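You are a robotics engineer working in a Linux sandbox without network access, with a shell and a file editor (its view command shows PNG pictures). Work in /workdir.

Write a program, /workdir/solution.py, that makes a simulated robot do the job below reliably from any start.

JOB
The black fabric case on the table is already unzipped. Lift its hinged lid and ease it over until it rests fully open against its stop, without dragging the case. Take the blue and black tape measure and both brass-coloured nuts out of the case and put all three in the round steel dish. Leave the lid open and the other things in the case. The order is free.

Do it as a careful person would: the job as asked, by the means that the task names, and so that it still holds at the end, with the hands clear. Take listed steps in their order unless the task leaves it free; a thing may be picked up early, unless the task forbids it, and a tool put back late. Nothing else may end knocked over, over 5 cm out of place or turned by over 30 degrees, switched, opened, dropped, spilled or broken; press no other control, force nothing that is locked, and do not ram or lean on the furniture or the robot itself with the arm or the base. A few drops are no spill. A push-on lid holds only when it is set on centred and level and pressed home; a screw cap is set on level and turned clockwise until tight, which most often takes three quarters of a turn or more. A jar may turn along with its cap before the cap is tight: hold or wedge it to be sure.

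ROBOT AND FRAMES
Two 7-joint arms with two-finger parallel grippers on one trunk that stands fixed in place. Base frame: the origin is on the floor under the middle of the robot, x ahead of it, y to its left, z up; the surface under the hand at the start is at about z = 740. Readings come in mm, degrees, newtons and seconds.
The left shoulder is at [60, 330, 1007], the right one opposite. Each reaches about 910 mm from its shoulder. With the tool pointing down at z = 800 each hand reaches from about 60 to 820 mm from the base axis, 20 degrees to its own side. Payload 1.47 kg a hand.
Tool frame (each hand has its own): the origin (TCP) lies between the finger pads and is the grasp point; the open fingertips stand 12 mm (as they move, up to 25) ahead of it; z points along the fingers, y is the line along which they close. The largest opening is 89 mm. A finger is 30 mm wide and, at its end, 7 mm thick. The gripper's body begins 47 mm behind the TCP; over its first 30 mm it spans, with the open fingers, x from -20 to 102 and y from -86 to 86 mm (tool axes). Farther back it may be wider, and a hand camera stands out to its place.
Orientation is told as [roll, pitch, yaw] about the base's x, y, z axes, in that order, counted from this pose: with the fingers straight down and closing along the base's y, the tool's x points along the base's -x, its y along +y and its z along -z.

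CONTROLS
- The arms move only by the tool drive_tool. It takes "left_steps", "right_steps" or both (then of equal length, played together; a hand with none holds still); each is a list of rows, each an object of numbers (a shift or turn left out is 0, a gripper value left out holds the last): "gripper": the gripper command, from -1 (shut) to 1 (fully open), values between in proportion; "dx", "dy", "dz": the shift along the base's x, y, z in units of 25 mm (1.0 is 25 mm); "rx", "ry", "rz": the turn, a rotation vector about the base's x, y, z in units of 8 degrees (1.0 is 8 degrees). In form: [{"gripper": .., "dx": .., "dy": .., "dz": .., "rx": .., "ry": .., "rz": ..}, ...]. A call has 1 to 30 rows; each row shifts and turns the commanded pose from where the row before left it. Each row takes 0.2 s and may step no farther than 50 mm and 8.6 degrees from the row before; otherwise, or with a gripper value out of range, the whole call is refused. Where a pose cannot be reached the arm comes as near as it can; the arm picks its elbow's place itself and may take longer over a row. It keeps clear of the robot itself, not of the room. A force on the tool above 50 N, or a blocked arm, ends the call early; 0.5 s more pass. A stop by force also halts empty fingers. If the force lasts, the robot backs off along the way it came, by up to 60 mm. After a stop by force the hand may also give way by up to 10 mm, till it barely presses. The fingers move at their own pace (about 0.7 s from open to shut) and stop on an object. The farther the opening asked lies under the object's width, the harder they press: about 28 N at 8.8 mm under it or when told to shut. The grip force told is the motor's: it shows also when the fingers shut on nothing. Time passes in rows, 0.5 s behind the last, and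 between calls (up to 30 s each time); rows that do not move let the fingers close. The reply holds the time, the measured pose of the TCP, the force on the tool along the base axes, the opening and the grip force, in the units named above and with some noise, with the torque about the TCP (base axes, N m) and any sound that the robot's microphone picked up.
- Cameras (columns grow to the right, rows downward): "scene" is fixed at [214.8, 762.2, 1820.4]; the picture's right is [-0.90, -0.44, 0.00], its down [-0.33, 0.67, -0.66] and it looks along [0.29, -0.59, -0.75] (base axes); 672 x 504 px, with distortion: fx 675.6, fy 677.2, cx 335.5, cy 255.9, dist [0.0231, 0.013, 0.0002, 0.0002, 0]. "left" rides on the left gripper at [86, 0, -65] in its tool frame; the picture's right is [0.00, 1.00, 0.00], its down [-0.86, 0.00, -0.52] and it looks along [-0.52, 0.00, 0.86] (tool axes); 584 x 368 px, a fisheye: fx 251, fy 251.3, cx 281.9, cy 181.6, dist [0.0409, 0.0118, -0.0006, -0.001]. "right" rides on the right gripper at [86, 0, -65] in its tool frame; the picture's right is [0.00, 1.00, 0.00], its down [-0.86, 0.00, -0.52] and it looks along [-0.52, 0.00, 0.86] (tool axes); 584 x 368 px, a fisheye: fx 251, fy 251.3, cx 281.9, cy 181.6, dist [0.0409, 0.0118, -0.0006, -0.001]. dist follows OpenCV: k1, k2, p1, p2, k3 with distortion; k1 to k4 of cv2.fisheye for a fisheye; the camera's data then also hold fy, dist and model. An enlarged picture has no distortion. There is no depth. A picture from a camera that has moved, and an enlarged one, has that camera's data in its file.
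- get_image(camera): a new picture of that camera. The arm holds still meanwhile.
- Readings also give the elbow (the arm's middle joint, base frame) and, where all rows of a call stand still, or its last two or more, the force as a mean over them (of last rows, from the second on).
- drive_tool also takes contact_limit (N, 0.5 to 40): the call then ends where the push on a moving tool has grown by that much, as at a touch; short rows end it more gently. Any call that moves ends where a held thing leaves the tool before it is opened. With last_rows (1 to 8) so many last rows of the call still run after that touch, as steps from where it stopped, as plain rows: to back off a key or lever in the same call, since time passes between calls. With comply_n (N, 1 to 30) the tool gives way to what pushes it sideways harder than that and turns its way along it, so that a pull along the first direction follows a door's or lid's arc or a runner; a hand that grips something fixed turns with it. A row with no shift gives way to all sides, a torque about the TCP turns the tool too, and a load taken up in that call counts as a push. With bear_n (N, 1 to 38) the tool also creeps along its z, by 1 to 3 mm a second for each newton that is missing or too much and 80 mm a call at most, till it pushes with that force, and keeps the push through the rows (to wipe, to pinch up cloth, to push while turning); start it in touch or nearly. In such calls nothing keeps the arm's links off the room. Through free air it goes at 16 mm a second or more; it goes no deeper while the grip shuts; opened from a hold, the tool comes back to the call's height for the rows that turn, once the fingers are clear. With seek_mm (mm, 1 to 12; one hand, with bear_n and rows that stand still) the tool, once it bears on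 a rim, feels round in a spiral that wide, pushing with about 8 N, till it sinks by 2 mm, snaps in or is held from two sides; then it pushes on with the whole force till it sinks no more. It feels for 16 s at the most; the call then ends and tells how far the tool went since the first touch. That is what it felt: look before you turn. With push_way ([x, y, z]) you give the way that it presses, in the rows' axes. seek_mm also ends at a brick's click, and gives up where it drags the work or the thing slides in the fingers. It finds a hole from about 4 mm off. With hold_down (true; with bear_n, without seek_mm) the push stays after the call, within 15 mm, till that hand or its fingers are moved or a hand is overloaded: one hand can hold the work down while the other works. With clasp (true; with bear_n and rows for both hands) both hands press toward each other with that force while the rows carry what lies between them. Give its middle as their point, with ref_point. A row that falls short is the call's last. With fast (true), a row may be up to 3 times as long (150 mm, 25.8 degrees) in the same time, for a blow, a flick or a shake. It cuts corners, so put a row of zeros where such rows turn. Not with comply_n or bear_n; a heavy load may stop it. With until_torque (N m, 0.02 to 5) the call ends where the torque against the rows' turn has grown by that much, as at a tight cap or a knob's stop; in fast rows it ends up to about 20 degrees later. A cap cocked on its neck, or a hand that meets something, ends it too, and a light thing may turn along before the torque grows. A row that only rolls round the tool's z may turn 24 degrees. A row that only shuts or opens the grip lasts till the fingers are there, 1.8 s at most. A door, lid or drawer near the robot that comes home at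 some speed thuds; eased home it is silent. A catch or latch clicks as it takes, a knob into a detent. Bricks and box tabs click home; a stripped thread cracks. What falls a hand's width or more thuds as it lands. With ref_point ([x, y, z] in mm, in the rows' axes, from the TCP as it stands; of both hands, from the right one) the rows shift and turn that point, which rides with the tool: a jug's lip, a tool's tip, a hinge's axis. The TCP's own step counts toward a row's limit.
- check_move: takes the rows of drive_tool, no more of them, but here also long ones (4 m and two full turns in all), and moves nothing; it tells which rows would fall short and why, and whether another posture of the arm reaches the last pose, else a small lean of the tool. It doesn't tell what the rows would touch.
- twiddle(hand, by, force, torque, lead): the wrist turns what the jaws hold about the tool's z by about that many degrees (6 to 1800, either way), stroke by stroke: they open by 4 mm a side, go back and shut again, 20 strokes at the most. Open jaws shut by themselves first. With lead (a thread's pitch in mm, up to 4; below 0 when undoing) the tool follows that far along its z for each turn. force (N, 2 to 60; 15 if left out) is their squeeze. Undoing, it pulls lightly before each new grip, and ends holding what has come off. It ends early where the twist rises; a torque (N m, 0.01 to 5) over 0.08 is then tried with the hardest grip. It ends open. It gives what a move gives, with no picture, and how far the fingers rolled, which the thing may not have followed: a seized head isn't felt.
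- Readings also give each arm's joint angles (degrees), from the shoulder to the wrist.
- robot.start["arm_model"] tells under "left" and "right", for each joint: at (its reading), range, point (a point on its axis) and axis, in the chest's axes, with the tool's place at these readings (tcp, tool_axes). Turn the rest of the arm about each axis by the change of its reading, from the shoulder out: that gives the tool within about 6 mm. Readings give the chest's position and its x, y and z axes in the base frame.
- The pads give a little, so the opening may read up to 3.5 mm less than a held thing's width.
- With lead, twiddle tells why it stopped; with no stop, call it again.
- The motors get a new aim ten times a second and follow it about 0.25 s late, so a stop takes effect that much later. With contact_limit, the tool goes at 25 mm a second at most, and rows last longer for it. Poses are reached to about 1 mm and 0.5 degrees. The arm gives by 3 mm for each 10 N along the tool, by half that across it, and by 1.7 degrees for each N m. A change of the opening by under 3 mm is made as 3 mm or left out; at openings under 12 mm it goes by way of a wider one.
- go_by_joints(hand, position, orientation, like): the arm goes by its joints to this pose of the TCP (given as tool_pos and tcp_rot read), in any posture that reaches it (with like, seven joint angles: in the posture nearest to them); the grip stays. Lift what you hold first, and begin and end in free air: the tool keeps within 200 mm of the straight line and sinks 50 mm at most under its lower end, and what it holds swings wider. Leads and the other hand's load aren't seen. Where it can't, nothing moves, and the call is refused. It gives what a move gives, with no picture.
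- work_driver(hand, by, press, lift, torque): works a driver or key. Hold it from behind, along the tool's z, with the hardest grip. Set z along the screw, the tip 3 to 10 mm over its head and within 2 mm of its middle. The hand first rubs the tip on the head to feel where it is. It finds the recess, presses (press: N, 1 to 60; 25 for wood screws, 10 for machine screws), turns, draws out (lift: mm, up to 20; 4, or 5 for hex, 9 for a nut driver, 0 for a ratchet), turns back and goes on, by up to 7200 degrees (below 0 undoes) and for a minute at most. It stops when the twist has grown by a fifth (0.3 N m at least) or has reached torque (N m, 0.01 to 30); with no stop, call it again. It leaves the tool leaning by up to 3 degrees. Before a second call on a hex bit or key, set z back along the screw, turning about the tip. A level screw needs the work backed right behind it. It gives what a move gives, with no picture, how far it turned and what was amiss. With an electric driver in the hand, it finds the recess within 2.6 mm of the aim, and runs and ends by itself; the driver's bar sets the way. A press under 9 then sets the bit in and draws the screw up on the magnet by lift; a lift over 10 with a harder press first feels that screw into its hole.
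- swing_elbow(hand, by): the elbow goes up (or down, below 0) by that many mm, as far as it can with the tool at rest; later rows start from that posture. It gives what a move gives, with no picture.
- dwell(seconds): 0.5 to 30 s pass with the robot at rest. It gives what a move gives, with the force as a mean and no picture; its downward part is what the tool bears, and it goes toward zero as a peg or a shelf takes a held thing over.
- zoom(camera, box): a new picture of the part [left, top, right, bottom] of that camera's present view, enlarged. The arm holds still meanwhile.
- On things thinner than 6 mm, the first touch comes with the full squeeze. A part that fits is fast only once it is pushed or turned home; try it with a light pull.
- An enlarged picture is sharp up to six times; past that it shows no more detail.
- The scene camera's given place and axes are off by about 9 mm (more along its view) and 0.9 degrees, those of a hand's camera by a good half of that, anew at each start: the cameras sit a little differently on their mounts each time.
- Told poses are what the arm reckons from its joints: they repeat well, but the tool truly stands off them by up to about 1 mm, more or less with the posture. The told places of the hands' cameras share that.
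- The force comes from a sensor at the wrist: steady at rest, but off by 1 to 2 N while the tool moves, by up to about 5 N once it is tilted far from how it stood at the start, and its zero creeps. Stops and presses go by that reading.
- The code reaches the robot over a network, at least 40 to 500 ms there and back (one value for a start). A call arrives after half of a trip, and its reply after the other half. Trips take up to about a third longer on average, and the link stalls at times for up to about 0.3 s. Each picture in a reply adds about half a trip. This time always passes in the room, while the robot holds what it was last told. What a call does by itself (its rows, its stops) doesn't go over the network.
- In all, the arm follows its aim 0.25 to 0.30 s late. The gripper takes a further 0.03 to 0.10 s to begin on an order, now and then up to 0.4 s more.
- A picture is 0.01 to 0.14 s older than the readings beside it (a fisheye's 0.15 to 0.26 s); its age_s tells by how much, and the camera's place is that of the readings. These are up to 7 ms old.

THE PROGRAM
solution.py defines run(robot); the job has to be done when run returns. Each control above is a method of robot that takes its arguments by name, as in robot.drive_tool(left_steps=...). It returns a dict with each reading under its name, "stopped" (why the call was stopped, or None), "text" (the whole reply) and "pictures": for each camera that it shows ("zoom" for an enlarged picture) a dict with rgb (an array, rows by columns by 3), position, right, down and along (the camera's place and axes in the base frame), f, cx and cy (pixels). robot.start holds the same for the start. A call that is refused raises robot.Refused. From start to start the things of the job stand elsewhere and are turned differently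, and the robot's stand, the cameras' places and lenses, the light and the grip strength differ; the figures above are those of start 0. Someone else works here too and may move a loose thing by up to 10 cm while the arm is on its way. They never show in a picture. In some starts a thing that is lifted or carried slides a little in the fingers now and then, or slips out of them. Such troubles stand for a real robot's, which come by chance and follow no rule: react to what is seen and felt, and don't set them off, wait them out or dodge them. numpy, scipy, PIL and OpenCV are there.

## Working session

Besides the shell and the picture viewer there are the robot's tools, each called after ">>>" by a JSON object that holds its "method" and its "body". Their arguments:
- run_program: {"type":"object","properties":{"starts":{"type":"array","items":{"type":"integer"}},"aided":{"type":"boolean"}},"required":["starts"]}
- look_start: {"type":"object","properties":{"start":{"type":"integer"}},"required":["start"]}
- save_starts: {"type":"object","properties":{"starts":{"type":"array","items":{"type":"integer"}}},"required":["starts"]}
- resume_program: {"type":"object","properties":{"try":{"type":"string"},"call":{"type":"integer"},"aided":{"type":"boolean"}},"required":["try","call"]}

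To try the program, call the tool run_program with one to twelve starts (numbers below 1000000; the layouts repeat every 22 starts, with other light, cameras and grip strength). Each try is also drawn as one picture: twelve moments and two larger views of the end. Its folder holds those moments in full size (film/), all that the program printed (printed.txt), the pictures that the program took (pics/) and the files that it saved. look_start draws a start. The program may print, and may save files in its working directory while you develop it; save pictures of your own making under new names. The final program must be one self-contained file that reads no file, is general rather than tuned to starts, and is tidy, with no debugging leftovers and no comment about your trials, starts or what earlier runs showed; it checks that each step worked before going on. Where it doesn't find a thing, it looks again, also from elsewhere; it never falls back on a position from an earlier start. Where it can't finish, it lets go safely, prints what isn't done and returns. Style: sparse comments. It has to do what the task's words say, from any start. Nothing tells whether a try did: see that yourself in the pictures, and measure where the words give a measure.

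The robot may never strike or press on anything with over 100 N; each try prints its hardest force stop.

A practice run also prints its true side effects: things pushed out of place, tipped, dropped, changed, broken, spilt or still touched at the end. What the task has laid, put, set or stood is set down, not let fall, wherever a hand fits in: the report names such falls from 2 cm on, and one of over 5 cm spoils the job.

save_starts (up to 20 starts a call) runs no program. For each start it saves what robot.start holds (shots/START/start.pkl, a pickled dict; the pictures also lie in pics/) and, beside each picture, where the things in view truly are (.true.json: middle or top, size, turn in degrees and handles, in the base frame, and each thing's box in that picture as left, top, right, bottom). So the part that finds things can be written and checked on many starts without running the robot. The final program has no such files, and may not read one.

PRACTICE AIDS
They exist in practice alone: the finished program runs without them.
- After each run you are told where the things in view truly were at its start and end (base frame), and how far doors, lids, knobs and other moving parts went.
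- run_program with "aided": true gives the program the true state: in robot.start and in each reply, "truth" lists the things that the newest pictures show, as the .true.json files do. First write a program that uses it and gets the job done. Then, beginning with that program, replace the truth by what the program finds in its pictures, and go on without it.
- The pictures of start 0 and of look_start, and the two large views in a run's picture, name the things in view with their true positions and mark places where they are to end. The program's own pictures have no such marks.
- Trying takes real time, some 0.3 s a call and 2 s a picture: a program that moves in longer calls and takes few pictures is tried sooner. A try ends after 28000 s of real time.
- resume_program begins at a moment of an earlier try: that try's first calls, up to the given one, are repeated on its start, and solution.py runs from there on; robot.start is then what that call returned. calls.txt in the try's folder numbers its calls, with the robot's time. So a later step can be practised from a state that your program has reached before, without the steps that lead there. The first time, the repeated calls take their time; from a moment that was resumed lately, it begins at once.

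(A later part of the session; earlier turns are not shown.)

```bash
cd /workdir/dev; cat src/4_plan.py src/5_job.py
```

```text
# ---------------------------------------------------------------- planning

HOVER = 75.0
CROSSING = 70.0


@dataclass
class Grasp:
    """`rise` is how far above `place` the fingers have to close to pass over flat things beside a nut."""
    hand: Hand
    place: np.ndarray
    axes: np.ndarray
    opening: float
    cost: float
    rise: float = 0.0


def lid_path(case, end, tilt):
    """Poses that keep the lid's corner loosely between the pads from where it stands to its stop, and let it go."""
    upright = attitude(case.yaw + 90 + 90 * end, tilt, case.yaw + 90 + 90 * end)
    thickness = Case.LID_OUTER - Case.LID_INNER
    last = Case.STOP + 2

    def pose(angle, out=0.0):
        roll = np.clip(angle - 90, -30, 48)
        skew = np.radians(angle - 90 - roll)
        radius = np.interp(angle, [130, Case.STOP], [166, 178])
        opening = max(np.interp(angle, [case.angle, case.angle + 12], [58, 28]), thickness + 15 + 42 * abs(np.sin(skew)))
        resting = Case.LID_OUTER - (opening / 2 - (Case.LID_EDGE - radius) * np.sin(skew)) / np.cos(skew)
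        height = np.interp(angle, [case.angle, case.angle + 30], [(Case.LID_INNER + Case.LID_OUTER) / 2, resting])
        place = case.hinge + replace(case, angle=angle).lid_axes @ [105 * end, radius + out, height]
        return place, spin(roll * level(case.yaw)) @ upright, opening

    angles = np.r_[np.arange(case.angle, last - 12, 2.0), np.arange(max(case.angle, last - 12), last + 0.1, 0.75)]
    place, axes, opening = pose(case.angle)
    back = -unit(axes[:, 2] - case.lid_axes[:, 2] * (axes[:, 2] @ case.lid_axes[:, 2]))
    entry = [(place + d * back, axes, opening) for d in np.arange(95, -1, -5)]
    return entry, [pose(a) for a in angles] + [pose(last, out) for out in np.arange(3, 46, 3)]


def plan_lid(hands, case, dish):
    """The hand, the lid's corner and the tilt that open the lid with most reach to spare."""
    plans = []
    for hand, end, tilt in product(hands, (-1, 1), (45, 30, 15)):
        entry, arc = lid_path(case, end, tilt)
        poses = entry[::4] + arc[::4] + arc[-1:]
        if not all(hand.reaches(place, axes) for place, axes, _ in poses):
            continue
        points = np.vstack([place + gripper_points(opening) @ axes.T for place, axes, opening in poses])
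        if points[:, 2].min() > TABLE + 8 and dish.distance(points).min() > 8:
            plans.append((max(hand.stretch(*pose[:2]) for pose in poses) - 2 * tilt, hand, end, tilt))
    if not plans:
        raise Trouble("no hand reaches the lid")
    return min(plans, key=lambda plan: plan[0])[1:]


def grasp_attitudes(hand, thing):
    """The ways to close on the thing as (axes, width between the pads, cost), the cheapest first."""
    outward, normal = hand.outward(thing.centre), thing.axes[:, 2]
    if thing.kind == "nut":
        lines = [(outward + 90 + turn, 21.0, 0.0) for turn in range(-90, 90, 15)]
    elif thing.on_edge:
        lines = [(azimuth(normal), 2 * thing.half[2], 0.0)]
    else:
        lines = [(azimuth(thing.axes[:, k]) + turn, 2 * thing.half[k] + abs(turn) / 5, abs(turn) / 3 - 2 * k)
                 for k in (0, 1) for turn in (0, -15, 15, -30, 30)]
        lines = [(closing, width, cost + 30 * abs(normal @ level(closing))) for closing, width, cost in lines]
    ways = []
    for (closing, width, cost), side in product(lines, (-90, 90)):
        heading = closing + side
        twist = wrap(heading - outward)
        forward = level(heading) * np.sign(np.cos(np.radians(twist)) + 1e-6)
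        sideways = level(closing) * np.sign(level(closing) @ level(outward) + 1e-6)
        for lean, tip in product(range(0, 51, 4), (0, 6, 12, 18)):
            slant = lean * forward + tip * sideways
            axes = attitude(heading, np.linalg.norm(slant), azimuth(slant))
            if thing.kind == "tape" and thing.on_edge and tip == 0:
                axes = spin(np.degrees(np.cross(axes[:, 1], normal * np.sign(normal @ axes[:, 1])))) @ axes
            ways.append((axes, width, cost + 0.25 * lean + 1.2 * tip + abs(twist) / 30))
    return sorted(ways, key=lambda way: way[2])


@cache
def swept_by_fingertips(opening):
    return lattice(range(-16, 17, 4), np.linspace(-1, 1, 27) * (opening / 2 + 7), (fingertip(opening),))


def room_at(place, axes, opening, obstacles):
    """Least distance of the obstacles from the gripper and the gap between its fingers, on the way down to the pose."""
    points = place + gripper_points(opening) @ axes.T
    between = place + swept_by_fingertips(opening) @ axes.T
    return clearance(np.vstack([between] + [points + h * UP for h in (0, 12, 30)]), obstacles)


def grasp_place(thing, axes, width, opening, offset):
    """The tool's place that holds the thing `offset` off its usual seat in the fingers."""
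    if thing.kind == "tape" and thing.on_edge:
        return thing.centre - axes @ np.add(offset, (0, 0, 12))
    place = thing.centre - axes @ np.add(offset, (np.clip(-30 * axes[2, 0], -7, 7), 0, fingertip(width) - 4))
    lowest = (place + swept_by_fingertips(opening) @ axes.T)[:, 2].min()
    gap = lowest - (thing.centre[2] - thing.half[2])
    if thing.kind == "nut":
        return place + (2 - gap) * UP
    return place + (3 + fingertip(width) - fingertip(opening) - gap) * axes[:, 2] / axes[2, 2]


def purchase(nut, place, axes):
    """The share of a nut's flat that the worse of the two pads covers."""
    across = unit(at_height(axes[:, 1], 0))
    flats = lattice((-9.5, 9.5), np.linspace(-5, 5, 6), np.linspace(-5, 5, 8)) @ [across, np.cross(UP, across), UP]
    x, _, z = ((nut.centre + flats - place) @ axes).T
    return ((np.abs(x) < 13.7) & (z < fingertip(19))).reshape(2, -1).mean(axis=1).min()


def plan_grasp(hand, thing, obstacles, clutter, failed):
    """The cheapest way for this hand to take the thing, shunning the closing lines of failed grasps."""
    if thing.kind == "nut":
        fits = [(44, (0, 0, 0), 0), (36, (0, 0, 0), 2), (30, (0, 0, 0), 5)]
        fits += [(36, (dx, dy, 0), 5) for dx, dy in product((-8, 0, 8), (-5, 0, 5)) if dx or dy]
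    elif thing.on_edge:
        fits = [(62, (0, 0, 0), 0), (50, (0, 0, 0), 3), (62, (0, 0, 9), 4), (50, (0, -5, 0), 5), (50, (0, 5, 0), 5)]
    else:
        fits = [(FULL_OPENING, (dx, dy, 0), abs(dx) / 3 + abs(dy) / 2) for dx, dy in product((0, -12, 12), (0, -5, 5))]
    best = None
    for axes, width, base_cost in grasp_attitudes(hand, thing):
        if best and base_cost > best.cost:
            break
        for opening, offset, extra in fits:
            place = grasp_place(thing, axes, width, opening, offset)
            if not all(hand.reaches(place + h * UP, axes) for h in (0, HOVER + 25)):
                break
            swept = place + swept_by_fingertips(opening) @ axes.T
            taken = clutter(swept) if swept[:, 2].min() < thing.bottom + 12 else 0.0
            rise = 5.3 if taken > 0.03 else 0.0
            hold = purchase(thing, place + rise * UP, axes) if thing.kind == "nut" else 1.0
            if hold < 0.3:
                continue
            room = room_at(place, axes, opening, obstacles)
            cost = base_cost + extra + 10 * (1 - hold) + 1.5 * max(0, 7 - room) + 4 * max(0, 2 - room)
            cost += 22 * np.sqrt(taken) + 8 * sum(abs(old.axes[:, 1] @ axes[:, 1]) > 0.93 for old in failed if old)
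            if room > -0.5 and (best is None or cost < best.cost):
                best = Grasp(hand, place, axes, opening, cost, rise)
    return best


def plan_slide(nut, obstacles, clutter, shoulder):
    """The shift along the floor that takes a nut to where there is room around it."""
    def crowding(shift):
        goal = nut.centre + shift
        lane = (np.linspace(nut.centre + 0.2 * shift, goal, 8)[:, None] + circle(7, 8)).reshape(-1, 3)
        around = goal + np.vstack([circle(radius, 24) for radius in (12, 20, 28)])
        cramped = 2 * max(0, -clearance(lane, obstacles)) + 0.03 * max(0, 40 - clearance(goal[None], obstacles))
        return 3 * np.sqrt(clutter(lane)) + 2 * clutter(around) + cramped + apart(goal, shoulder) / 800

    return min((length * level(way) for length, way in product((25, 35), range(0, 360, 15))), key=crowding)


def plan_press(hand, nut, obstacles, shift):
    """The cheapest way for this hand to stand its shut fingertips on the nut and follow the shift.

    They bear behind the nut's middle, or it would tip over.
    """
    heel = nut.centre - 5 * unit(shift)
    best = None
    for axes, _, base_cost in grasp_attitudes(hand, nut):
        if best and base_cost > best.cost:
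            break
        for dx, dy in product((0, -7, 7), (0, -2.5, 2.5, -5, 5)):
            place = heel - axes @ [dx + np.clip(-120 * axes[2, 0], -14, 14), dy, fingertip(0)]
            place += (nut.centre[2] + nut.half[2] - (place + swept_by_fingertips(0) @ axes.T)[:, 2].min()) * UP
            if not all(hand.reaches(p, axes) for p in (place, place + shift, place + (HOVER + 25) * UP)):
                break
            room = min(room_at(place + share * shift, axes, 0, obstacles) for share in (0, 0.5, 1))
            cost = base_cost + np.hypot(dx, 2 * dy) + max(0, 2 - room)
            if room > -1 and (best is None or cost < best.cost):
                best = Grasp(hand, place, axes, 44.0, cost)
    return best


def leeway(points, dish, placed):
    """Clearance in the dish, counted most strictly towards the tape measure, which could be tipped over."""
    others = [clearance(points, [thing]) + 4 * (thing.kind == "nut") for thing in placed]
    return np.min([clearance(points, [dish]) + 2, *others], axis=0)


def plan_set_down(hand, dish, placed, more_to_come):
    """Pose at which the load stands on the dish's floor, clear of the wall and of what lies there already."""
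    source, upright = hand.taken_at
    thing = hand.load_at(source, upright)
    floor = dish.origin + Dish.FLOOR * UP
    grid = floor + lattice(np.arange(-54, 55, 4), np.arange(-54, 55, 4), (0,))
    grid = grid[apart(grid, floor) <= 54]
    free = np.min([o.distance(grid + 8 * UP) for o in [dish] + placed], axis=0)
    spots = grid[free > min(thing.half[2], free.max() - 2)]
    raised = (thing.centre[2] - thing.bottom) * UP
    shape = np.vstack([source + gripper_points(min(hand.opening + 9, FULL_OPENING)) @ upright.T, thing.points()])
    shape = shape[shape[:, 2] < thing.bottom + 95] - thing.centre
    facing = wrap(hand.outward(floor) - swing_and_heading(upright)[1])
    out_of_the_way = apart(spots, source) * (0.08 if thing.kind == "tape" else -0.04)
    best = None
    for twist in range(-120, 121, 15):
        turn = spin((facing + twist) * UP)
        axes, offset = turn @ upright, raised + turn @ (source - thing.centre)
        room = leeway(spots[:, None] + raised + shape @ turn.T, dish, placed)
        score = 3 * np.minimum(room, 7) + 0.2 * np.minimum(room, 14) - abs(twist) / 25 + out_of_the_way
        if more_to_come:
            taken = replace(thing, centre=raised, axes=turn @ thing.axes)
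            score += 0.7 * np.minimum(taken.distance(grid[None, ::3] + 8 * UP - spots[:, None]), free[::3]).max(axis=1)
        for i in np.argsort(-score)[:40]:
            if best and score[i] <= best[0]:
                break
            if all(hand.reaches(spots[i] + offset + h * UP, axes) for h in (0, HOVER)):
                best = (score[i], spots[i] + offset, axes)
    if not best:
        raise Trouble("the hand does not reach into the dish")
    return best[1:]


def plan_carry(hand, place, axes, dish, placed):
    """Places for the tool that end over `place`, as low as the load and the fingers clear everything."""
    shape = np.vstack([gripper_points(hand.opening), hand.load.points()]) @ axes.T
    back = min(apart(hand.place, place), 130) * unit(at_height(hand.place - place, 0))
    needed = np.clip(leeway(place + shape, dish, placed) - 1, 3, 7)
    on_table = TABLE - shape[:, 2].min()
    for lift, bend in product(np.arange(Dish.RIM + 8 + 0.75 * hand.load.half[2], 130, 5), (0, -25, 25, -50, 50)):
        over = at_height(place, on_table + lift)
        line = np.linspace(over + spin(bend * UP) @ back, over, 30)
        gate = at_height(line[0], on_table + max(lift, CROSSING))
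        rim = line[np.argmax(apart(line + axes @ hand.load.centre, dish.origin) < Dish.RIM_RADIUS)]
        if hand.reaches(gate, axes) and leeway(line[:, None] + shape, dish, placed).min() > needed:
            return [gate, rim, over]
    return [over]


def view_pose(hand, target, distance, slant=0.0, side=0.0):
    """A pose that shows the target from `distance`, `slant` off the vertical towards the azimuth `side`."""
    eye = target + distance * (UP * np.cos(np.radians(slant)) + level(side) * np.sin(np.radians(slant)))
    for back in (0, 15, 30, 45):
        outward = hand.outward(target)
        tilt = spin(back * level(outward - 90))
        for lean in (20, 10, 30, 0):
            axes = tilt @ spin(0.7 * slant * level(side + 90)) @ attitude(outward, lean, outward)
            place = target + tilt @ (eye - target) - axes @ CAMERA_ON_TOOL
            if hand.reaches(place, axes) and (place + gripper_points(FULL_OPENING) @ axes.T)[:, 2].min() > TABLE + 100:
                return place, axes
    return None
# ---------------------------------------------------------------- the job

class Job:
    WANTED = {"tape": 1, "nut": 2}
    WIDTHS = {"tape": (27, 80), "nut": (8, 23)}
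    HEAVIEST = {"tape": 4.0, "nut": 1.2}
    CONVINCING = 0.6

    def __init__(self, robot):
        self.robot = robot
        self.hands = [Hand(robot, side) for side in ("left", "right")]
        self.hand = None
        self.case = self.dish = None
        self.lid_open = False
        self.placed = []
        self.tries = []
        self.slides = 0
        self.last_seen = WORK_AREA

    # ------------------------------------------------------------ going and looking

    @property
    def safe_height(self):
        return TABLE + (140 if self.lid_open else 260)

    def go(self, hand, place, axes, opening=FULL_OPENING):
        for other in self.hands:
            if other is not hand and not other.parked:
                other.park(self.safe_height)
        self.hand = hand
        hand.travel(place, axes, self.safe_height, opening=None if hand.load else opening)

    def looks(self, target, distance, slanted=True, hands=None):
        """Yields a view of the target from above, then views from all sides."""
        hands = [hand for hand in self.hands if hand.load] or hands
        hands = hands or sorted(self.hands, key=lambda hand: apart(hand.shoulder, target) + 250 * hand.parked)
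        for slant, side in [(0, 0)] + slanted * [(28, side) for side in (90, 270, 180, 0)]:
            for hand in hands:
                pose = view_pose(hand, target, distance, slant, hand.outward(target) + side)
                if not pose:
                    continue
                try:
                    self.go(hand, *pose)
                except Trouble as trouble:
                    print(trouble)
< truncated lines 292-366 >
...uess[1] > 0.35]
            for self.dish, _ in sorted(guesses, key=lambda guess: -guess[1])[:3]:
                if any(self.track_dish(view, 70) for view in islice(self.looks(self.dish.origin, 330), 2)):
                    return
            views = list(islice(elsewhere, 2))
        raise Trouble("the dish was not found")

    # ------------------------------------------------------------ the lid

    def open_lid(self):
        for _ in range(4):
            try:
                self.swing_lid()
            except Trouble as trouble:
                print(trouble)
            self.check_lid()
            if self.lid_open:
                return
        raise Trouble("the lid did not open")

    def swing_lid(self):
        hand = plan_lid(self.hands, self.case, self.dish)[0]
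        self.case_stands_still(self.look_at(self.case.origin, 400, [hand]))
        hand, end, tilt = plan_lid([hand], self.case, self.dish)
        self.go(hand, *lid_path(self.case, end, tilt)[0][0])
        if not self.case_stands_still(hand.look()):
            raise Trouble("the case is not where it was")
        entry, _ = lid_path(self.case, end, tilt)
        hand.travel(*entry[0][:2], self.safe_height)
        if hand.follow(entry, contact_limit=6) or not self.case_stands_still(hand.look()):
            hand.move(entry[0][:2], step=8)
            raise Trouble("the fingers did not get around the lid")
        _, arc = lid_path(self.case, end, tilt)
        if hand.follow(arc, contact_limit=8):
            along = self.case.axes[:, 0]
            hand.shift(45 * unit(np.cross(along, np.cross(hand.place - self.case.hinge, along))), step=3)
        hand.shift(110 * UP)
        hand.park(self.safe_height)

    # ------------------------------------------------------------ finding the things

    def things_in(self, view, kind, wanted):
        """The things of a kind that the view shows at places that are wanted(place), the clearest first."""
        if kind == "nut":
            nuts = sorted(nuts_in(view, self.case, self.dish), key=lambda seen: not seen[1])
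            return [nut for nut, _ in nuts if wanted(nut.centre)]
        fits = (TapeFinder([view]).search(place, floor_height(place, self.case, self.dish))
                for place in blue_places(view, self.case, self.dish) if wanted(place))
        return [tape for tape, match in islice(fits, 3) if match > self.CONVINCING]

    def in_dish(self, place):
        return apart(place, self.dish.origin) < Dish.RIM_RADIUS

    def count(self, kind):
        return sum(thing.kind == kind for thing in self.placed)

    def missing(self):
        return [kind for kind, number in self.WANTED.items() if self.count(kind) < number]

    def take_stock(self, expected):
        """Looks into the dish, from more sides while it shows less than expected."""
        self.placed = []
        for view in self.looks(self.dish.origin, 270):
            if not self.track_dish(view):
                self.find_dish([view, self.scene()])
                view = self.look_at(self.dish.origin, 270)
            for kind, number in expected.items():
                for thing in self.things_in(view, kind, self.in_dish) if self.count(kind) < number else ():
                    known = any(t.kind == kind and apart(t.centre, thing.centre) < 18 for t in self.placed)
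                    if self.count(kind) < number and self.dish.holds(thing) and not known:
                        self.placed.append(thing)
            if len(self.placed) == sum(expected.values()):
                return

    def find_in_case(self):
        """The tape measure or else a nut in the case, with a close view of it; what keeps failing comes last."""
        view = self.look_at(self.case.origin, 270, self.hands_for(self.case.origin))
        if not self.case_stands_still(view):
            self.check_lid()
            view = self.look_at(self.case.origin, 270)
        things = [thing for kind in self.WANTED for thing in self.things_in(view, kind, lambda p: self.case.outside(p) < 0)]
        return things and (min(things, key=lambda thing: len(self.failed_grasps(thing)) // 2), view)

    def find_elsewhere(self, kind):
        """A thing of this kind anywhere outside the dish, with a close view of it."""
        refuted = []

        def worth_a_look(place):
            return (not self.in_dish(place) and all(apart(place, other) > 30 for other in refuted)
                    and min(apart(place, hand.shoulder) for hand in self.hands) < 850)

        for far in chain([self.scene()], self.table_looks(self.last_seen), self.looks(self.case.origin, 270)):
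            if kind == "nut":
                places = [nut.centre for nut in self.things_in(far, kind, worth_a_look)]
            else:
                places = blue_places(far, self.case, self.dish)
            for place in filter(worth_a_look, places):
                for close in islice(self.looks(at_height(place, TABLE), 260), 2):
                    for thing in self.things_in(close, kind, lambda p: apart(p, place) < 70 and not self.in_dish(p)):
                        return thing, close
                refuted.append(place)
        return None

    # ------------------------------------------------------------ moving the things

    def recognise(self, view, thing, within):
        """The thing as the view shows it, if it has stayed in its place."""
        if thing.kind == "tape":
            seen = [tape for tape, match in [TapeFinder([view]).track(thing)] if match > self.CONVINCING]
        else:
            seen = [nut for nut, _ in nuts_in(view, self.case, self.dish)]
        seen = min(seen, key=lambda other: apart(other.centre, thing.centre), default=None)
        if not seen or apart(seen.centre, thing.centre) > within:
            raise Trouble(f"the {thing.kind} is not where it was")
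        return seen

    def aim(self, thing, grasp, within):
        """Looks again and moves the grasp along with the thing's corrected place."""
        view = grasp.hand.look()
        if thing.kind == "nut" and self.case.hides(thing, view.place):
            return thing
        seen = self.recognise(view, thing, within)
        turn = spin(wrap(azimuth(seen.axes[:, 2]) - azimuth(thing.axes[:, 2])) * UP * thing.on_edge)
        centre = at_height(seen.centre, thing.centre[2])
        grasp.place, grasp.axes = centre + turn @ (grasp.place - thing.centre), turn @ grasp.axes
        return replace(seen, centre=centre)

    def approach(self, thing, grasp):
        """Brings the fingers close over the thing; returns it as it was last seen."""
        self.go(grasp.hand, grasp.place + HOVER * UP, grasp.axes, grasp.opening)
        thing = self.aim(thing, grasp, 14)
        if grasp.hand.move((grasp.place + (25 if thing.kind == "nut" else 50) * UP, grasp.axes), step=12):
            raise Trouble("the fingers met something")
        return self.aim(thing, grasp, 7)

    def get_around(self, thing, grasp):
        hand = grasp.hand
        if thing.kind == "nut":
            touch = hand.lower(grasp.place, grasp.axes)
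            if touch is None or touch > 5:
                raise Trouble("the fingers did not get down beside the nut")
            hand.shift(max(2.5, grasp.rise - touch) * UP, step=2)
            return
        if hand.move((grasp.place, grasp.axes), step=4, contact_limit=4):
            if hand.place[2] > grasp.place[2] + 8:
                raise Trouble("the fingers did not get down beside the tape")
            hand.shift(4 * UP, step=2)
        self.recognise(hand.look(), thing, 9)

    def lift(self, thing, grasp, tare):
        """Shuts the fingers and lifts a little; lets go again if the width or the weight is not the thing's."""
        hand, (least, most) = grasp.hand, self.WIDTHS[thing.kind]
        hand.grip(0)
        if least < hand.opening < most:
            hand.take(thing)
            hand.shift(15 * UP, step=5)
            hand.rest()
            if hand.burden - tare < self.HEAVIEST[thing.kind]:
                return
            hand.move(hand.taken_at, step=3)
            hand.load = None
        hand.grip(grasp.opening)
        raise Trouble(f"the fingers did not close on the {thing.kind} alone")

    @contextmanager
    def backing_off(self, grasp):
        """Takes the fingers back up after a failure."""
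        try:
            yield
        except Trouble:
            grasp.hand.rise_to(grasp.place[2] + HOVER)
            raise

    def pick_up(self, thing, grasp):
        with self.backing_off(grasp):
            thing = self.approach(thing, grasp)
            tare = grasp.hand.burden
            self.get_around(thing, grasp)
            self.lift(thing, grasp, tare)

    def slide_free(self, nut, obstacles, clutter):
        """Slides a nut under the shut fingertips to where there is room to grasp it."""
        hands = self.hands_for(nut.centre)
        shift = plan_slide(nut, obstacles, clutter, hands[0].shoulder)
        press = first_of(plan_press(hand, nut, obstacles, shift) for hand in hands)
        if not press:
            raise Trouble("no hand reaches the nut")
        with self.backing_off(press):
            self.approach(nut, press)
            press.hand.grip(0)
            if press.hand.lower(press.place, press.axes) is None:
                raise Trouble("the fingertips missed the nut")
            press.hand.shift(shift, step=3, bear_n=3, push_way=(-UP).tolist())
            press.hand.shift(40 * UP, step=12)

    def carry(self, hand, place, axes):
        for stop in plan_carry(hand, place, axes, self.dish, self.placed):
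            hand.travel(stop, axes, stop[2], step=20)

    def set_down(self, hand):
        for attempt in range(5):
            more_to_come = len(self.placed) + 1 < sum(self.WANTED.values())
            place, axes = plan_set_down(hand, self.dish, self.placed, more_to_come)
            self.carry(hand, place, axes)
            fit, height = fit_dish(hand.look(), self.dish), hand.place[2]
            if fit.support > 0.37 - 0.07 * attempt and apart(fit.found.origin, self.dish.origin) < 9:
                place = place + fit.found.origin - self.dish.origin
                hand.move((at_height(place, height), axes), step=5)
                touch = hand.lower(place, axes)
                if touch is not None and touch < hand.load.half[2] + 2.5 + 3 * attempt:
                    hand.let_go()
                    return
                hand.move((at_height(place, height), axes), step=12)
            self.take_stock({kind: self.count(kind) for kind in self.WANTED})
        raise Trouble(f"the {hand.load.kind} found no room in the dish")

    def put_back(self, hand):
        place, axes = hand.taken_at
        hand.travel(place + 30 * UP, axes, self.safe_height + 20, step=22)
        hand.lower(place, axes)
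        hand.let_go()

    def move_to_dish(self, thing, grasp):
        try:
            self.pick_up(thing, grasp)
            try:
                self.set_down(grasp.hand)
            finally:
                if grasp.hand.load:
                    self.put_back(grasp.hand)
        except Slip as slip:
            print(slip)
            self.last_seen = grasp.hand.place
            self.robot.dwell(seconds=3)
            if apart(self.last_seen, self.dish.origin) > 2 * Dish.RIM_RADIUS:
                return
        self.take_stock({kind: min(self.count(kind) + (kind == thing.kind), number) for kind, number in self.WANTED.items()})

    def failed_grasps(self, thing):
        """The planned grasps, or None, of all tries that have left the thing where it is."""
        return [grasp for old, grasp in self.tries if old.kind == thing.kind and apart(old.centre, thing.centre) < 20]

    def from_two_sides(self, tape, view):
        """The tape measure as the view and a slanted one show it, which also tells whether it lies propped up."""
        for other in islice(self.looks(at_height(tape.centre, TABLE), 270), 1, 3):
            seen, match = TapeFinder([view, other]).search(tape.centre, floor_height(tape.centre, self.case, self.dish))
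            if match > self.CONVINCING:
                return seen
        return tape

    def work_on(self, thing, view):
        """Moves the thing to the dish, or, if it is a nut that is hemmed in, onto free floor."""
        self.last_seen, failed = thing.centre, self.failed_grasps(thing)
        if failed and thing.kind == "tape":
            thing = self.from_two_sides(thing, view)
        others = [other for kind in self.WANTED for other in self.things_in(
            view, kind, lambda p: 15 + 30 * (kind == thing.kind == "tape") < apart(p, thing.centre) < 200)]
        obstacles = [self.case, self.dish] + others
        clutter = clutter_around(view, thing, obstacles)
        grasp = first_of(plan_grasp(hand, thing, obstacles, clutter, failed) for hand in self.hands_for(thing.centre))
        self.tries.append((thing, grasp))
        if thing.kind == "nut" and (not grasp or len(failed) > 2) and self.slides < 4:
            self.slides += 1
            self.slide_free(thing, obstacles, clutter)
        elif grasp:
            self.slides = 0
            self.move_to_dish(thing, grasp)
        else:
            raise Trouble(f"no hand can grasp the {thing.kind}")

    def fill_dish(self):
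        for _ in range(16):
            found = self.find_in_case() or first_of(map(self.find_elsewhere, self.missing()))
            if not found:
                return
            try:
                self.work_on(*found)
            except Trouble as trouble:
                print(trouble)

    # ------------------------------------------------------------ the whole

    def work(self):
        views = self.first_views()
        self.find_dish(views)
        self.find_case(views)
        self.lid_open = self.case.angle > Case.STOP - 6
        for _ in range(2):
            if not self.lid_open:
                self.open_lid()
            self.fill_dish()
            self.check_lid()
            self.take_stock(self.WANTED)
            if self.lid_open and not self.missing():
                return

    def withdraw(self):
        for hand in self.hands:
            if hand.load:
                hand.lower(hand.place - (hand.load_at(hand.place, hand.axes).bottom - TABLE) * UP, hand.axes)
                hand.let_go()
            if not hand.parked:
                hand.park(self.safe_height)

    def report(self):
        undone = [] if self.lid_open else ["the lid is not open"]
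        undone += [f"{number - self.count(kind)} x {kind} not in the dish"
                   for kind, number in self.WANTED.items() if self.count(kind) < number]
        print("Not done: " + "; ".join(undone) if undone else "Done: the lid is open and all three things are in the dish.")


def run(robot):
    job = Job(robot)
    for stage in (job.work, job.withdraw):
        try:
            stage()
        except (Trouble, robot.Refused) as trouble:
            print(trouble)
    job.report()
```

```bash
cd /workdir/dev; sed -n 40,122p src/5_job.py; cat src/3_hand.py
```

```text
                if not pose:
                    continue
                try:
                    self.go(hand, *pose)
                except Trouble as trouble:
                    print(trouble)
                    continue
                yield hand.look()
                hands = [hand]
                break

    def look_at(self, target, distance, hands=None):
        for view in self.looks(target, distance, hands=hands):
            return view
        raise Trouble("no hand can look there")

    def hands_for(self, place):
        """The hands in the order of their fitness to carry something from there to the dish."""
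        return sorted(self.hands, key=lambda hand: apart([place, self.dish.origin], hand.shoulder).max())

    def scene(self):
        picture = self.robot.get_image(camera="scene")["pictures"]["scene"]
        return View(picture, tint=View(picture).cast())

    def table_looks(self, near):
        """Yields views that together cover the table within reach, the nearest first."""
        for target in sorted(lattice((400, 700), (-450, -150, 150, 450), (TABLE,)), key=lambda p: apart(p, near)):
            yield from self.looks(target, 380, slanted=False)

    def first_views(self):
        pictures = self.robot.start["pictures"]
        return [View(pictures["scene"])] + [hand.camera.view(pictures[hand.side], hand.place, hand.axes, hand.opening)
                                            for hand in self.hands]

    # ------------------------------------------------------------ the case and the dish

    def find_case(self, views):
        elsewhere = self.table_looks(WORK_AREA)
        for _ in range(4):
            rough = search_case(views).found
            for close in islice(self.looks(rough.origin, 400), 3):
                views = views + [close]
                fit = track_case(close, search_case(views).found)
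                if fit.support > self.CONVINCING:
                    self.case = fit.found
                    return
            views = [self.scene(), *islice(elsewhere, 2)]
        raise Trouble("the case was not found")

    def case_stands_still(self, view):
        """Corrects the case's place by the view; false if it is not about where it was."""
        fit = track_case(view, self.case)
        if fit.support < self.CONVINCING:
            return False
        before, self.case = self.case, replace(fit.found, angle=Case.STOP) if self.lid_open else fit.found
        return apart(before.origin, self.case.origin) < 10

    def check_lid(self):
        view = self.look_at(self.case.hinge, 380, self.hands_for(self.case.origin))
        fit = track_case(view, self.case, range(20, 171, 30))
        if fit.support > self.CONVINCING:
            self.case = fit.found
        else:
            self.lid_open = False
            self.find_case([view, self.scene()])
        self.lid_open = self.case.angle > Case.STOP - 6

    def track_dish(self, view, radius=130):
        """Corrects the places of the dish and of what lies in it; false if the view does not show it."""
        for dish, score in search_dish(view, self.dish.origin, radius):
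            fit = fit_dish(view, dish)
            if score > 0.45 and fit.support > 0.5:
                self.placed = [replace(t, centre=t.centre + fit.found.origin - self.dish.origin) for t in self.placed]
                self.dish = fit.found
                return True
        return False

    def find_dish(self, views):
        elsewhere = self.table_looks(WORK_AREA)
        while views:
            guesses = [guess for view in views for guess in search_dish(view, WORK_AREA, 650) if guess[1] > 0.35]
            for self.dish, _ in sorted(guesses, key=lambda guess: -guess[1])[:3]:
                if any(self.track_dish(view, 70) for view in islice(self.looks(self.dish.origin, 330), 2)):
# ---------------------------------------------------------------- moving a hand

class Hand:
    REACH = (175.0, 632.0)
    HEADING_RANGE = 140.0

    def __init__(self, robot, side):
        self.robot, self.side = robot, side
        self.sign = 1 if side == "left" else -1
        self.reply = robot.start
        self.shoulder = np.add(robot.start["chest position"], robot.start["arm_model"][side]["point"][0])
        self.camera = HandCamera()
        self.parked = False
        self.load = self.taken_at = None

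    @property
    def place(self):
        return np.array(self.reply[f"{self.side}_tool_pos"], float)

    @property
    def axes(self):
        return Rotation.from_euler("xyz", self.reply[f"{self.side}_tcp_rot"], degrees=True).as_matrix() @ TOOL_DOWN

    @property
    def opening(self):
        return self.reply[f"{self.side}_gripper_width"]

    @property
    def joints(self):
        return self.reply[f"{self.side}_joint angles"]

    @property
    def burden(self):
        return -self.reply[f"{self.side}_contact_force"][2]

    def load_at(self, place, axes):
        """The load, which is kept in tool axes, as it lies with the tool at this pose."""
        return replace(self.load, centre=place + axes @ self.load.centre, axes=axes @ self.load.axes)

    def outward(self, place):
        return azimuth(place - self.shoulder)

    def stretch(self, place, axes):
        """Least distance of the wrist joint from the shoulder at this pose."""
        gap = self.shoulder - (place - 247 * axes[:, 2])
        along = gap @ axes[:, 2]
        return np.hypot(np.linalg.norm(gap - along * axes[:, 2]) - 76, along)

    def reaches(self, place, axes):
        twist = wrap(swing_and_heading(axes)[1] - self.outward(place))
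        return self.REACH[0] < self.stretch(place, axes) < self.REACH[1] and abs(twist) < self.HEADING_RANGE

    def drive(self, rows, **options):
        """Runs the rows; returns why they were stopped, if they were."""
        self.parked = False
        for first in range(0, len(rows), 30):
            self.reply = self.robot.drive_tool(**{f"{self.side}_steps": rows[first:first + 30]}, **options)
            if self.load and self.opening < 0.6 * self.load.half[2]:
                lost, self.load = self.load, None
                raise Slip(lost.kind)
            if self.reply["stopped"]:
                return self.reply["stopped"]
        return None

    def follow(self, poses, **options):
        """Goes through the poses (place, axes, opening or None), one a row."""
        rows, place, axes = [], self.place, self.axes
        for next_place, next_axes, opening in poses:
            step = np.r_[(next_place - place) / 25, Rotation.from_matrix(next_axes @ axes.T).as_rotvec(degrees=True) / 8]
            count = max(1, int(np.ceil(max(np.linalg.norm(step[:3]) / 1.9, np.linalg.norm(step[3:])))))
            row = dict(zip(("dx", "dy", "dz", "rx", "ry", "rz"), map(float, step / count)))
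            if opening is not None:
                row["gripper"] = self.command(opening)
            rows += [dict(row) for _ in range(count)]
            place, axes = next_place, next_axes
        return self.drive(rows, **options)

    def move(self, *stops, step=30.0, opening=None, **options):
        """Goes straight from stop (place, axes) to stop, turning the way that the last joint allows."""
        place = self.place
        swing, heading = swing_and_heading(self.axes)
        expected = self.outward(place) + self.sign * self.joints[6]
        state = np.r_[place, swing, expected + wrap(heading - expected)]
        poses = []
        for place, axes in stops:
            swing, heading = swing_and_heading(axes)
            goal = np.r_[place, swing, self.outward(place) + wrap(heading - self.outward(place))]
            change = goal - state
            rows = max(np.linalg.norm(change[:3]) / step, np.linalg.norm(change[3:]) / min(7.5, step / 3))
            for s in np.linspace(state, goal, max(1, int(np.ceil(rows))) + 1)[1:]:
                poses.append((s[:3], spin(s[3:6]) @ attitude(s[6]), opening))
            state = goal
        return self.follow(poses, **options)

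    def shift(self, by, step=20.0, **options):
        return self.move((self.place + by, self.axes), step=step, **options)

    def travel(self, place, axes, height, step=35.0, opening=None):
        """Goes up to the height if below it, across, and down to the pose."""
        for _ in range(2):
            stops = [(place, axes)]
            if apart(self.place, place) > 15 or np.linalg.norm(self.axes - axes) > 0.3:
                if self.place[2] < height - 2:
                    self.move((at_height(self.place, height), self.axes), step=step)
                if place[2] < height - 2:
                    stops.insert(0, (at_height(place, height), axes))
            if self.move(*stops, step=step, opening=opening):
                raise Trouble(f"the {self.side} hand met something on its way")
            if np.linalg.norm(self.place - place) < 5 and np.linalg.norm(self.axes - axes) < 0.08:
                return
        raise Trouble(f"the {self.side} hand did not get to its place")

    def rise_to(self, height):
        self.shift(max(height - self.place[2], 0) * UP, step=12)

    def lower(self, place, axes):
        """Goes down until it touches; returns how far above the place that was, or None for no touch."""
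        touched = (self.move((place + 3 * UP, axes), step=4, contact_limit=4)
                   or self.shift(-10 * UP, step=0.8, contact_limit=2.5))
        return self.place[2] - place[2] if touched else None

    def park(self, height):
        place = at_height(self.shoulder + [270, 140 * self.sign, 0], TABLE + 320)
        self.travel(place, attitude(self.outward(place)), height, opening=FULL_OPENING)
        if self.joints[5] < 0:
            unflipped = self.robot.start[f"{self.side}_joint angles"][:6] + [0.0]
            self.reply = self.robot.go_by_joints(hand=self.side, position=self.place.tolist(),
                                                 orientation=self.reply[f"{self.side}_tcp_rot"], like=unflipped)
        self.parked = True

    @staticmethod
    def command(opening):
        return float(np.clip(2 * opening / FULL_OPENING - 1, -1, 1))

    def grip(self, opening):
        self.drive([{"gripper": self.command(opening)}, {}, {}])

    def take(self, thing):
        between_pads = (thing.centre - self.place) @ self.axes * [1, 0, 1]
        self.load = replace(thing, centre=between_pads, axes=self.axes.T @ thing.axes)
        self.taken_at = self.place, self.axes

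    def let_go(self):
        self.load = None
        self.grip(self.opening + 10)
        self.shift(85 * UP, step=15)

    def rest(self):
        self.drive([{}])

    def look(self):
        self.rest()
        picture = self.robot.get_image(camera=self.side)["pictures"][self.side]
        view = self.camera.view(picture, self.place, self.axes, self.opening)
        if self.load:
            view.usable &= 1 - view.paint([self.load_at(self.place, self.axes).points()], 10)
        return view
```

```bash
cd /workdir/dev; cat src/1_shapes.py
```

```text
"""Open the zip case and move the tape measure and both brass nuts into the steel dish.

Lengths are in mm, angles in degrees, places in the robot's base frame.
"""
from contextlib import contextmanager
from dataclasses import astuple, dataclass, replace
from functools import cache
from itertools import chain, islice, product

import cv2
import numpy as np
from scipy.spatial.transform import Rotation

TABLE = 740.0
UP = np.array([0.0, 0.0, 1.0])
WORK_AREA = np.array([550.0, 0.0, TABLE])
TOOL_DOWN = np.diag([-1.0, 1.0, -1.0])
CAMERA_ON_TOOL = np.array([86.0, 0.0, -65.0])
FULL_OPENING = 89.0


class Trouble(Exception):
    """A step has not worked."""


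class Slip(Trouble):
    """The held thing has left the fingers."""

    def __init__(self, kind):
        super().__init__(f"the {kind} slipped out of the fingers")
        self.kind = kind


# ---------------------------------------------------------------- geometry

def unit(v):
    return v / np.maximum(np.linalg.norm(v, axis=-1, keepdims=True), 1e-9)


def level(angle):
    return np.array([np.cos(np.radians(angle)), np.sin(np.radians(angle)), 0.0])


def azimuth(v):
    return np.degrees(np.arctan2(v[1], v[0]))


def wrap(angle):
    return (angle + 180.0) % 360.0 - 180.0


def apart(a, b):
    """Horizontal distance."""
    return np.linalg.norm((np.asarray(a)[..., :2] - np.asarray(b)[..., :2]), axis=-1)


def at_height(p, z):
    return np.array([p[0], p[1], z], float)


def spin(rotvec):
    return cv2.Rodrigues(np.radians(np.asarray(rotvec, float)))[0]


def attitude(heading, lean=0.0, towards=0.0):
    """Tool axes with the camera on the side `heading` and the fingers leaning `towards` an azimuth."""
    return spin(lean * level(towards - 90)) @ spin((heading - 180) * UP) @ TOOL_DOWN


def swing_and_heading(axes):
    pivot = np.cross(-UP, axes[:, 2])
    swing = unit(pivot) * np.degrees(np.arctan2(np.linalg.norm(pivot), -axes[2, 2]))
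    return swing, azimuth(spin(-swing) @ axes[:, 0])


def circle(radius, count):
    a = np.linspace(0, 2 * np.pi, count, endpoint=False)
    return radius * np.c_[np.cos(a), np.sin(a), np.zeros(count)]


def rounded_rectangle(half, radius, per_corner=5):
    quarter = np.linspace(0, 90, per_corner)
    signs = ((1, 1), (-1, 1), (-1, -1), (1, -1))
    return np.array([np.r_[np.multiply(sign, np.subtract(half, radius)), 0] + radius * level(90 * k + a)
                     for k, sign in enumerate(signs) for a in quarter])


def box_distance(points, half, radius=0.0):
    q = np.abs(points) - np.asarray(half) + np.asarray(radius)[..., None]
    return np.linalg.norm(np.maximum(q, 0), axis=-1) + np.minimum(q.max(axis=-1), 0) - radius


def extruded(across, along):
    return box_distance(np.stack([across, along], -1) + 1e3, (1e3, 1e3))


def first_of(candidates):
    return next(filter(None, candidates), None)


def lattice(*ranges):
    return np.array(list(product(*ranges)), float)


# ---------------------------------------------------------------- the things

@dataclass
class Case:
    """Tray and lid; `yaw` is the way of the hinge's axis, about which the lid opens by `angle`."""
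    x: float
    y: float
    yaw: float
    angle: float

    HALF = (139.0, 88.0)
    CORNER = 31.5
    RIM, FLOOR, WALL = 27.5, 3.0, 7.0
    HINGE = np.array([0.0, -93.0, 29.0])
    LID_MIDDLE, LID_EDGE, LID_INNER, LID_OUTER = 91.5, 180.0, 1.5, 14.0
    STOP = 170.0

    @property
    def origin(self):
        return np.array([self.x, self.y, TABLE])

    @property
    def axes(self):
        return spin(self.yaw * UP)

    @property
    def hinge(self):
        return self.origin + self.axes @ self.HINGE

    @property
    def lid_axes(self):
        """Columns: along the hinge, towards the free edge, out of the lid's outer face."""
        return self.axes @ spin([self.angle, 0, 0])

    def bodies(self):
        """Corner points of the tray and of the lid."""
        ring = rounded_rectangle(self.HALF, self.CORNER)
        tray = np.vstack([ring, ring + self.RIM * UP])
        lid = np.vstack([ring + [0, self.LID_MIDDLE, h] for h in (self.LID_INNER, self.LID_OUTER)])
        return [self.origin + tray @ self.axes.T, self.hinge + lid @ self.lid_axes.T]

    def outside(self, points):
        """Horizontal distance from the tray's outer wall, negative within it."""
        return box_distance(((points - self.origin) @ self.axes)[..., :2], self.HALF, self.CORNER)

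    def distance(self, points):
        wall = extruded(np.abs(self.outside(points) + self.WALL / 2) - self.WALL / 2, points[..., 2] - TABLE - self.RIM)
        q = (points - self.hinge) @ self.lid_axes - [0, self.LID_MIDDLE, (self.LID_INNER + self.LID_OUTER) / 2]
        lid = extruded(box_distance(q[..., :2], self.HALF, self.CORNER),
                       np.abs(q[..., 2]) - (self.LID_OUTER - self.LID_INNER) / 2)
        return np.minimum(wall, lid)

    def hides(self, thing, eye):
        return self.distance(np.linspace(thing.points(), eye, 50)[1:]).min() < 0

    def lid_surface(self, p):
        """Height of the open lid's inner face at p, or None beside the lid."""
        normal = self.lid_axes[:, 2]
        if normal[2] > -0.9:
            return None
        q = p + UP * (self.LID_INNER - (p - self.hinge) @ normal) / normal[2]
        inside = box_distance(((q - self.hinge) @ self.lid_axes)[:2] - [0, self.LID_MIDDLE], self.HALF, self.CORNER) < 0
        return q[2] if inside else None


@dataclass
class Dish:
    x: float
    y: float

    RIM_RADIUS, FLOOR_RADIUS, RIM, FLOOR = 74.0, 61.0, 41.5, 13.5

    @property
    def origin(self):
        return np.array([self.x, self.y, TABLE])

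    def bodies(self):
        return [self.origin + np.vstack([circle(self.RIM_RADIUS, 48) + self.RIM * UP, circle(self.FLOOR_RADIUS + 1, 48)])]

    def holds(self, thing):
        return apart(thing.centre, self.origin) < self.FLOOR_RADIUS and thing.bottom < TABLE + self.FLOOR + 15

    def distance(self, points):
        z = points[..., 2] - TABLE
        wall = np.interp(z, [self.FLOOR, self.RIM], [self.FLOOR_RADIUS, self.RIM_RADIUS - 3]) + 2
        return extruded(np.abs(apart(points, self.origin) - wall) - 2, z - self.RIM - 1)


@dataclass(eq=False)
class Thing:
    """A nut or the tape measure; `axes` are the tape's front, its top and its label's normal, or end in a nut's bore."""
    kind: str
    centre: np.ndarray
    axes: np.ndarray

    HALVES = {"tape": np.array([36.0, 33.5, 16.0]), "nut": np.array([11.5, 11.5, 5.5])}
    ROUNDING = {"tape": (32.0, 5.0), "nut": (11.5, 11.5)}

    @property
    def half(self):
        return self.HALVES[self.kind]

    @property
    def on_edge(self):
        return abs(self.axes[2, 2]) < 0.7

    @property
    def bottom(self):
        return self.points()[:, 2].min()

    def points(self):
        upper, lower = (rounded_rectangle(self.half[:2], radius, 4) for radius in self.ROUNDING[self.kind])
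        ring = np.vstack([upper[:8], lower[8:]])
        return self.centre + np.vstack([ring + s * self.half[2] * UP for s in (-1, 0, 1)]) @ self.axes.T

    def distance(self, points):
        q = (points - self.centre) @ self.axes
        radius = np.where(q[..., 1] > 0, *self.ROUNDING[self.kind])
        return extruded(box_distance(q[..., :2], self.half[:2], radius), np.abs(q[..., 2]) - self.half[2])


def floor_height(p, case, dish):
    """Height of what a thing would lie on at p."""
    if dish and apart(p, dish.origin) < Dish.RIM_RADIUS - 5:
        return TABLE + Dish.FLOOR
    if case.outside(p) < 0:
        return TABLE + Case.FLOOR
    return case.lid_surface(p) or TABLE


def clearance(points, obstacles):
    return np.min([o.distance(points).min(axis=-1) for o in obstacles], axis=0)


# ---------------------------------------------------------------- the gripper, in tool axes

def link_angle(opening):
    return np.arccos((opening / 2 - 9) / 55)


def fingertip(opening):
    """How far the fingertips stand ahead of the TCP."""
    return 55 * np.sin(link_angle(opening)) - 29.9


def finger_bodies(opening):
    """Corner points of the pad, its plate and the bar behind it, for both fingers."""
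    y, z = opening / 2, fingertip(opening) - 2.0
    pad = lattice((-13.7, 13.7), (y - 0.4, y + 3), (z - 37, z))
    plate = lattice((-15.7, 15.7), (y + 0.7, y + 6.8), (z - 37, z))
    bar = lattice((-8, 8), (y + 4, y + 13.5), (z - 37, z - 9.3))
    return [part * [1, side, 1] for side in (-1, 1) for part in (pad, plate, bar)]


def knuckle(opening):
    a = link_angle(opening) - np.radians(25.5)
    return 35 + 57 * np.cos(a), 57 * np.sin(a) - 91


def gripper_bodies(opening):
    """What the hand's own camera sees of the gripper."""
    y, z = opening / 2, fingertip(opening)
    out, back = knuckle(opening)
    links = np.vstack([lattice((-16, 16), (y, y + 25), (z - 40,)), lattice((-10, 10), (y + 6, y + 22), (z - 33,)),
                       lattice((-12, 12), (out + 8,), (back + 6,)), lattice((-16, 16), (8, out), (back - 12,))])
    return finger_bodies(opening) + [links, links * [1, -1, 1], lattice((-30, 27), (-50, 50), (-75, -47))]


@cache
def gripper_points(opening):
    y, z = opening / 2, fingertip(opening)
    links = np.linspace((y + 17, z - 45), knuckle(opening), 4)
    side = np.vstack([
        lattice((-16, -8, 0, 8, 16), (y, y + 7), z - np.array([0, 8, 16, 26, 39])),
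        lattice((-8, 8), (y + 13.5,), z - np.array([8, 16, 26, 39])),
        [(x, *link) for x in (-7, 7) for link in links],
        lattice((-25, 0, 25), (8, 30, 50), (-47, -80)),
        lattice((-55,), (17,), (-80, -120)),
        lattice((-38, 0, 38), (45,), (-150, -200)),
        [(94, 13, -62), (109, 13, -85), (75, 13, -75)]])
    return np.vstack([side, side * [1, -1, 1]])
```

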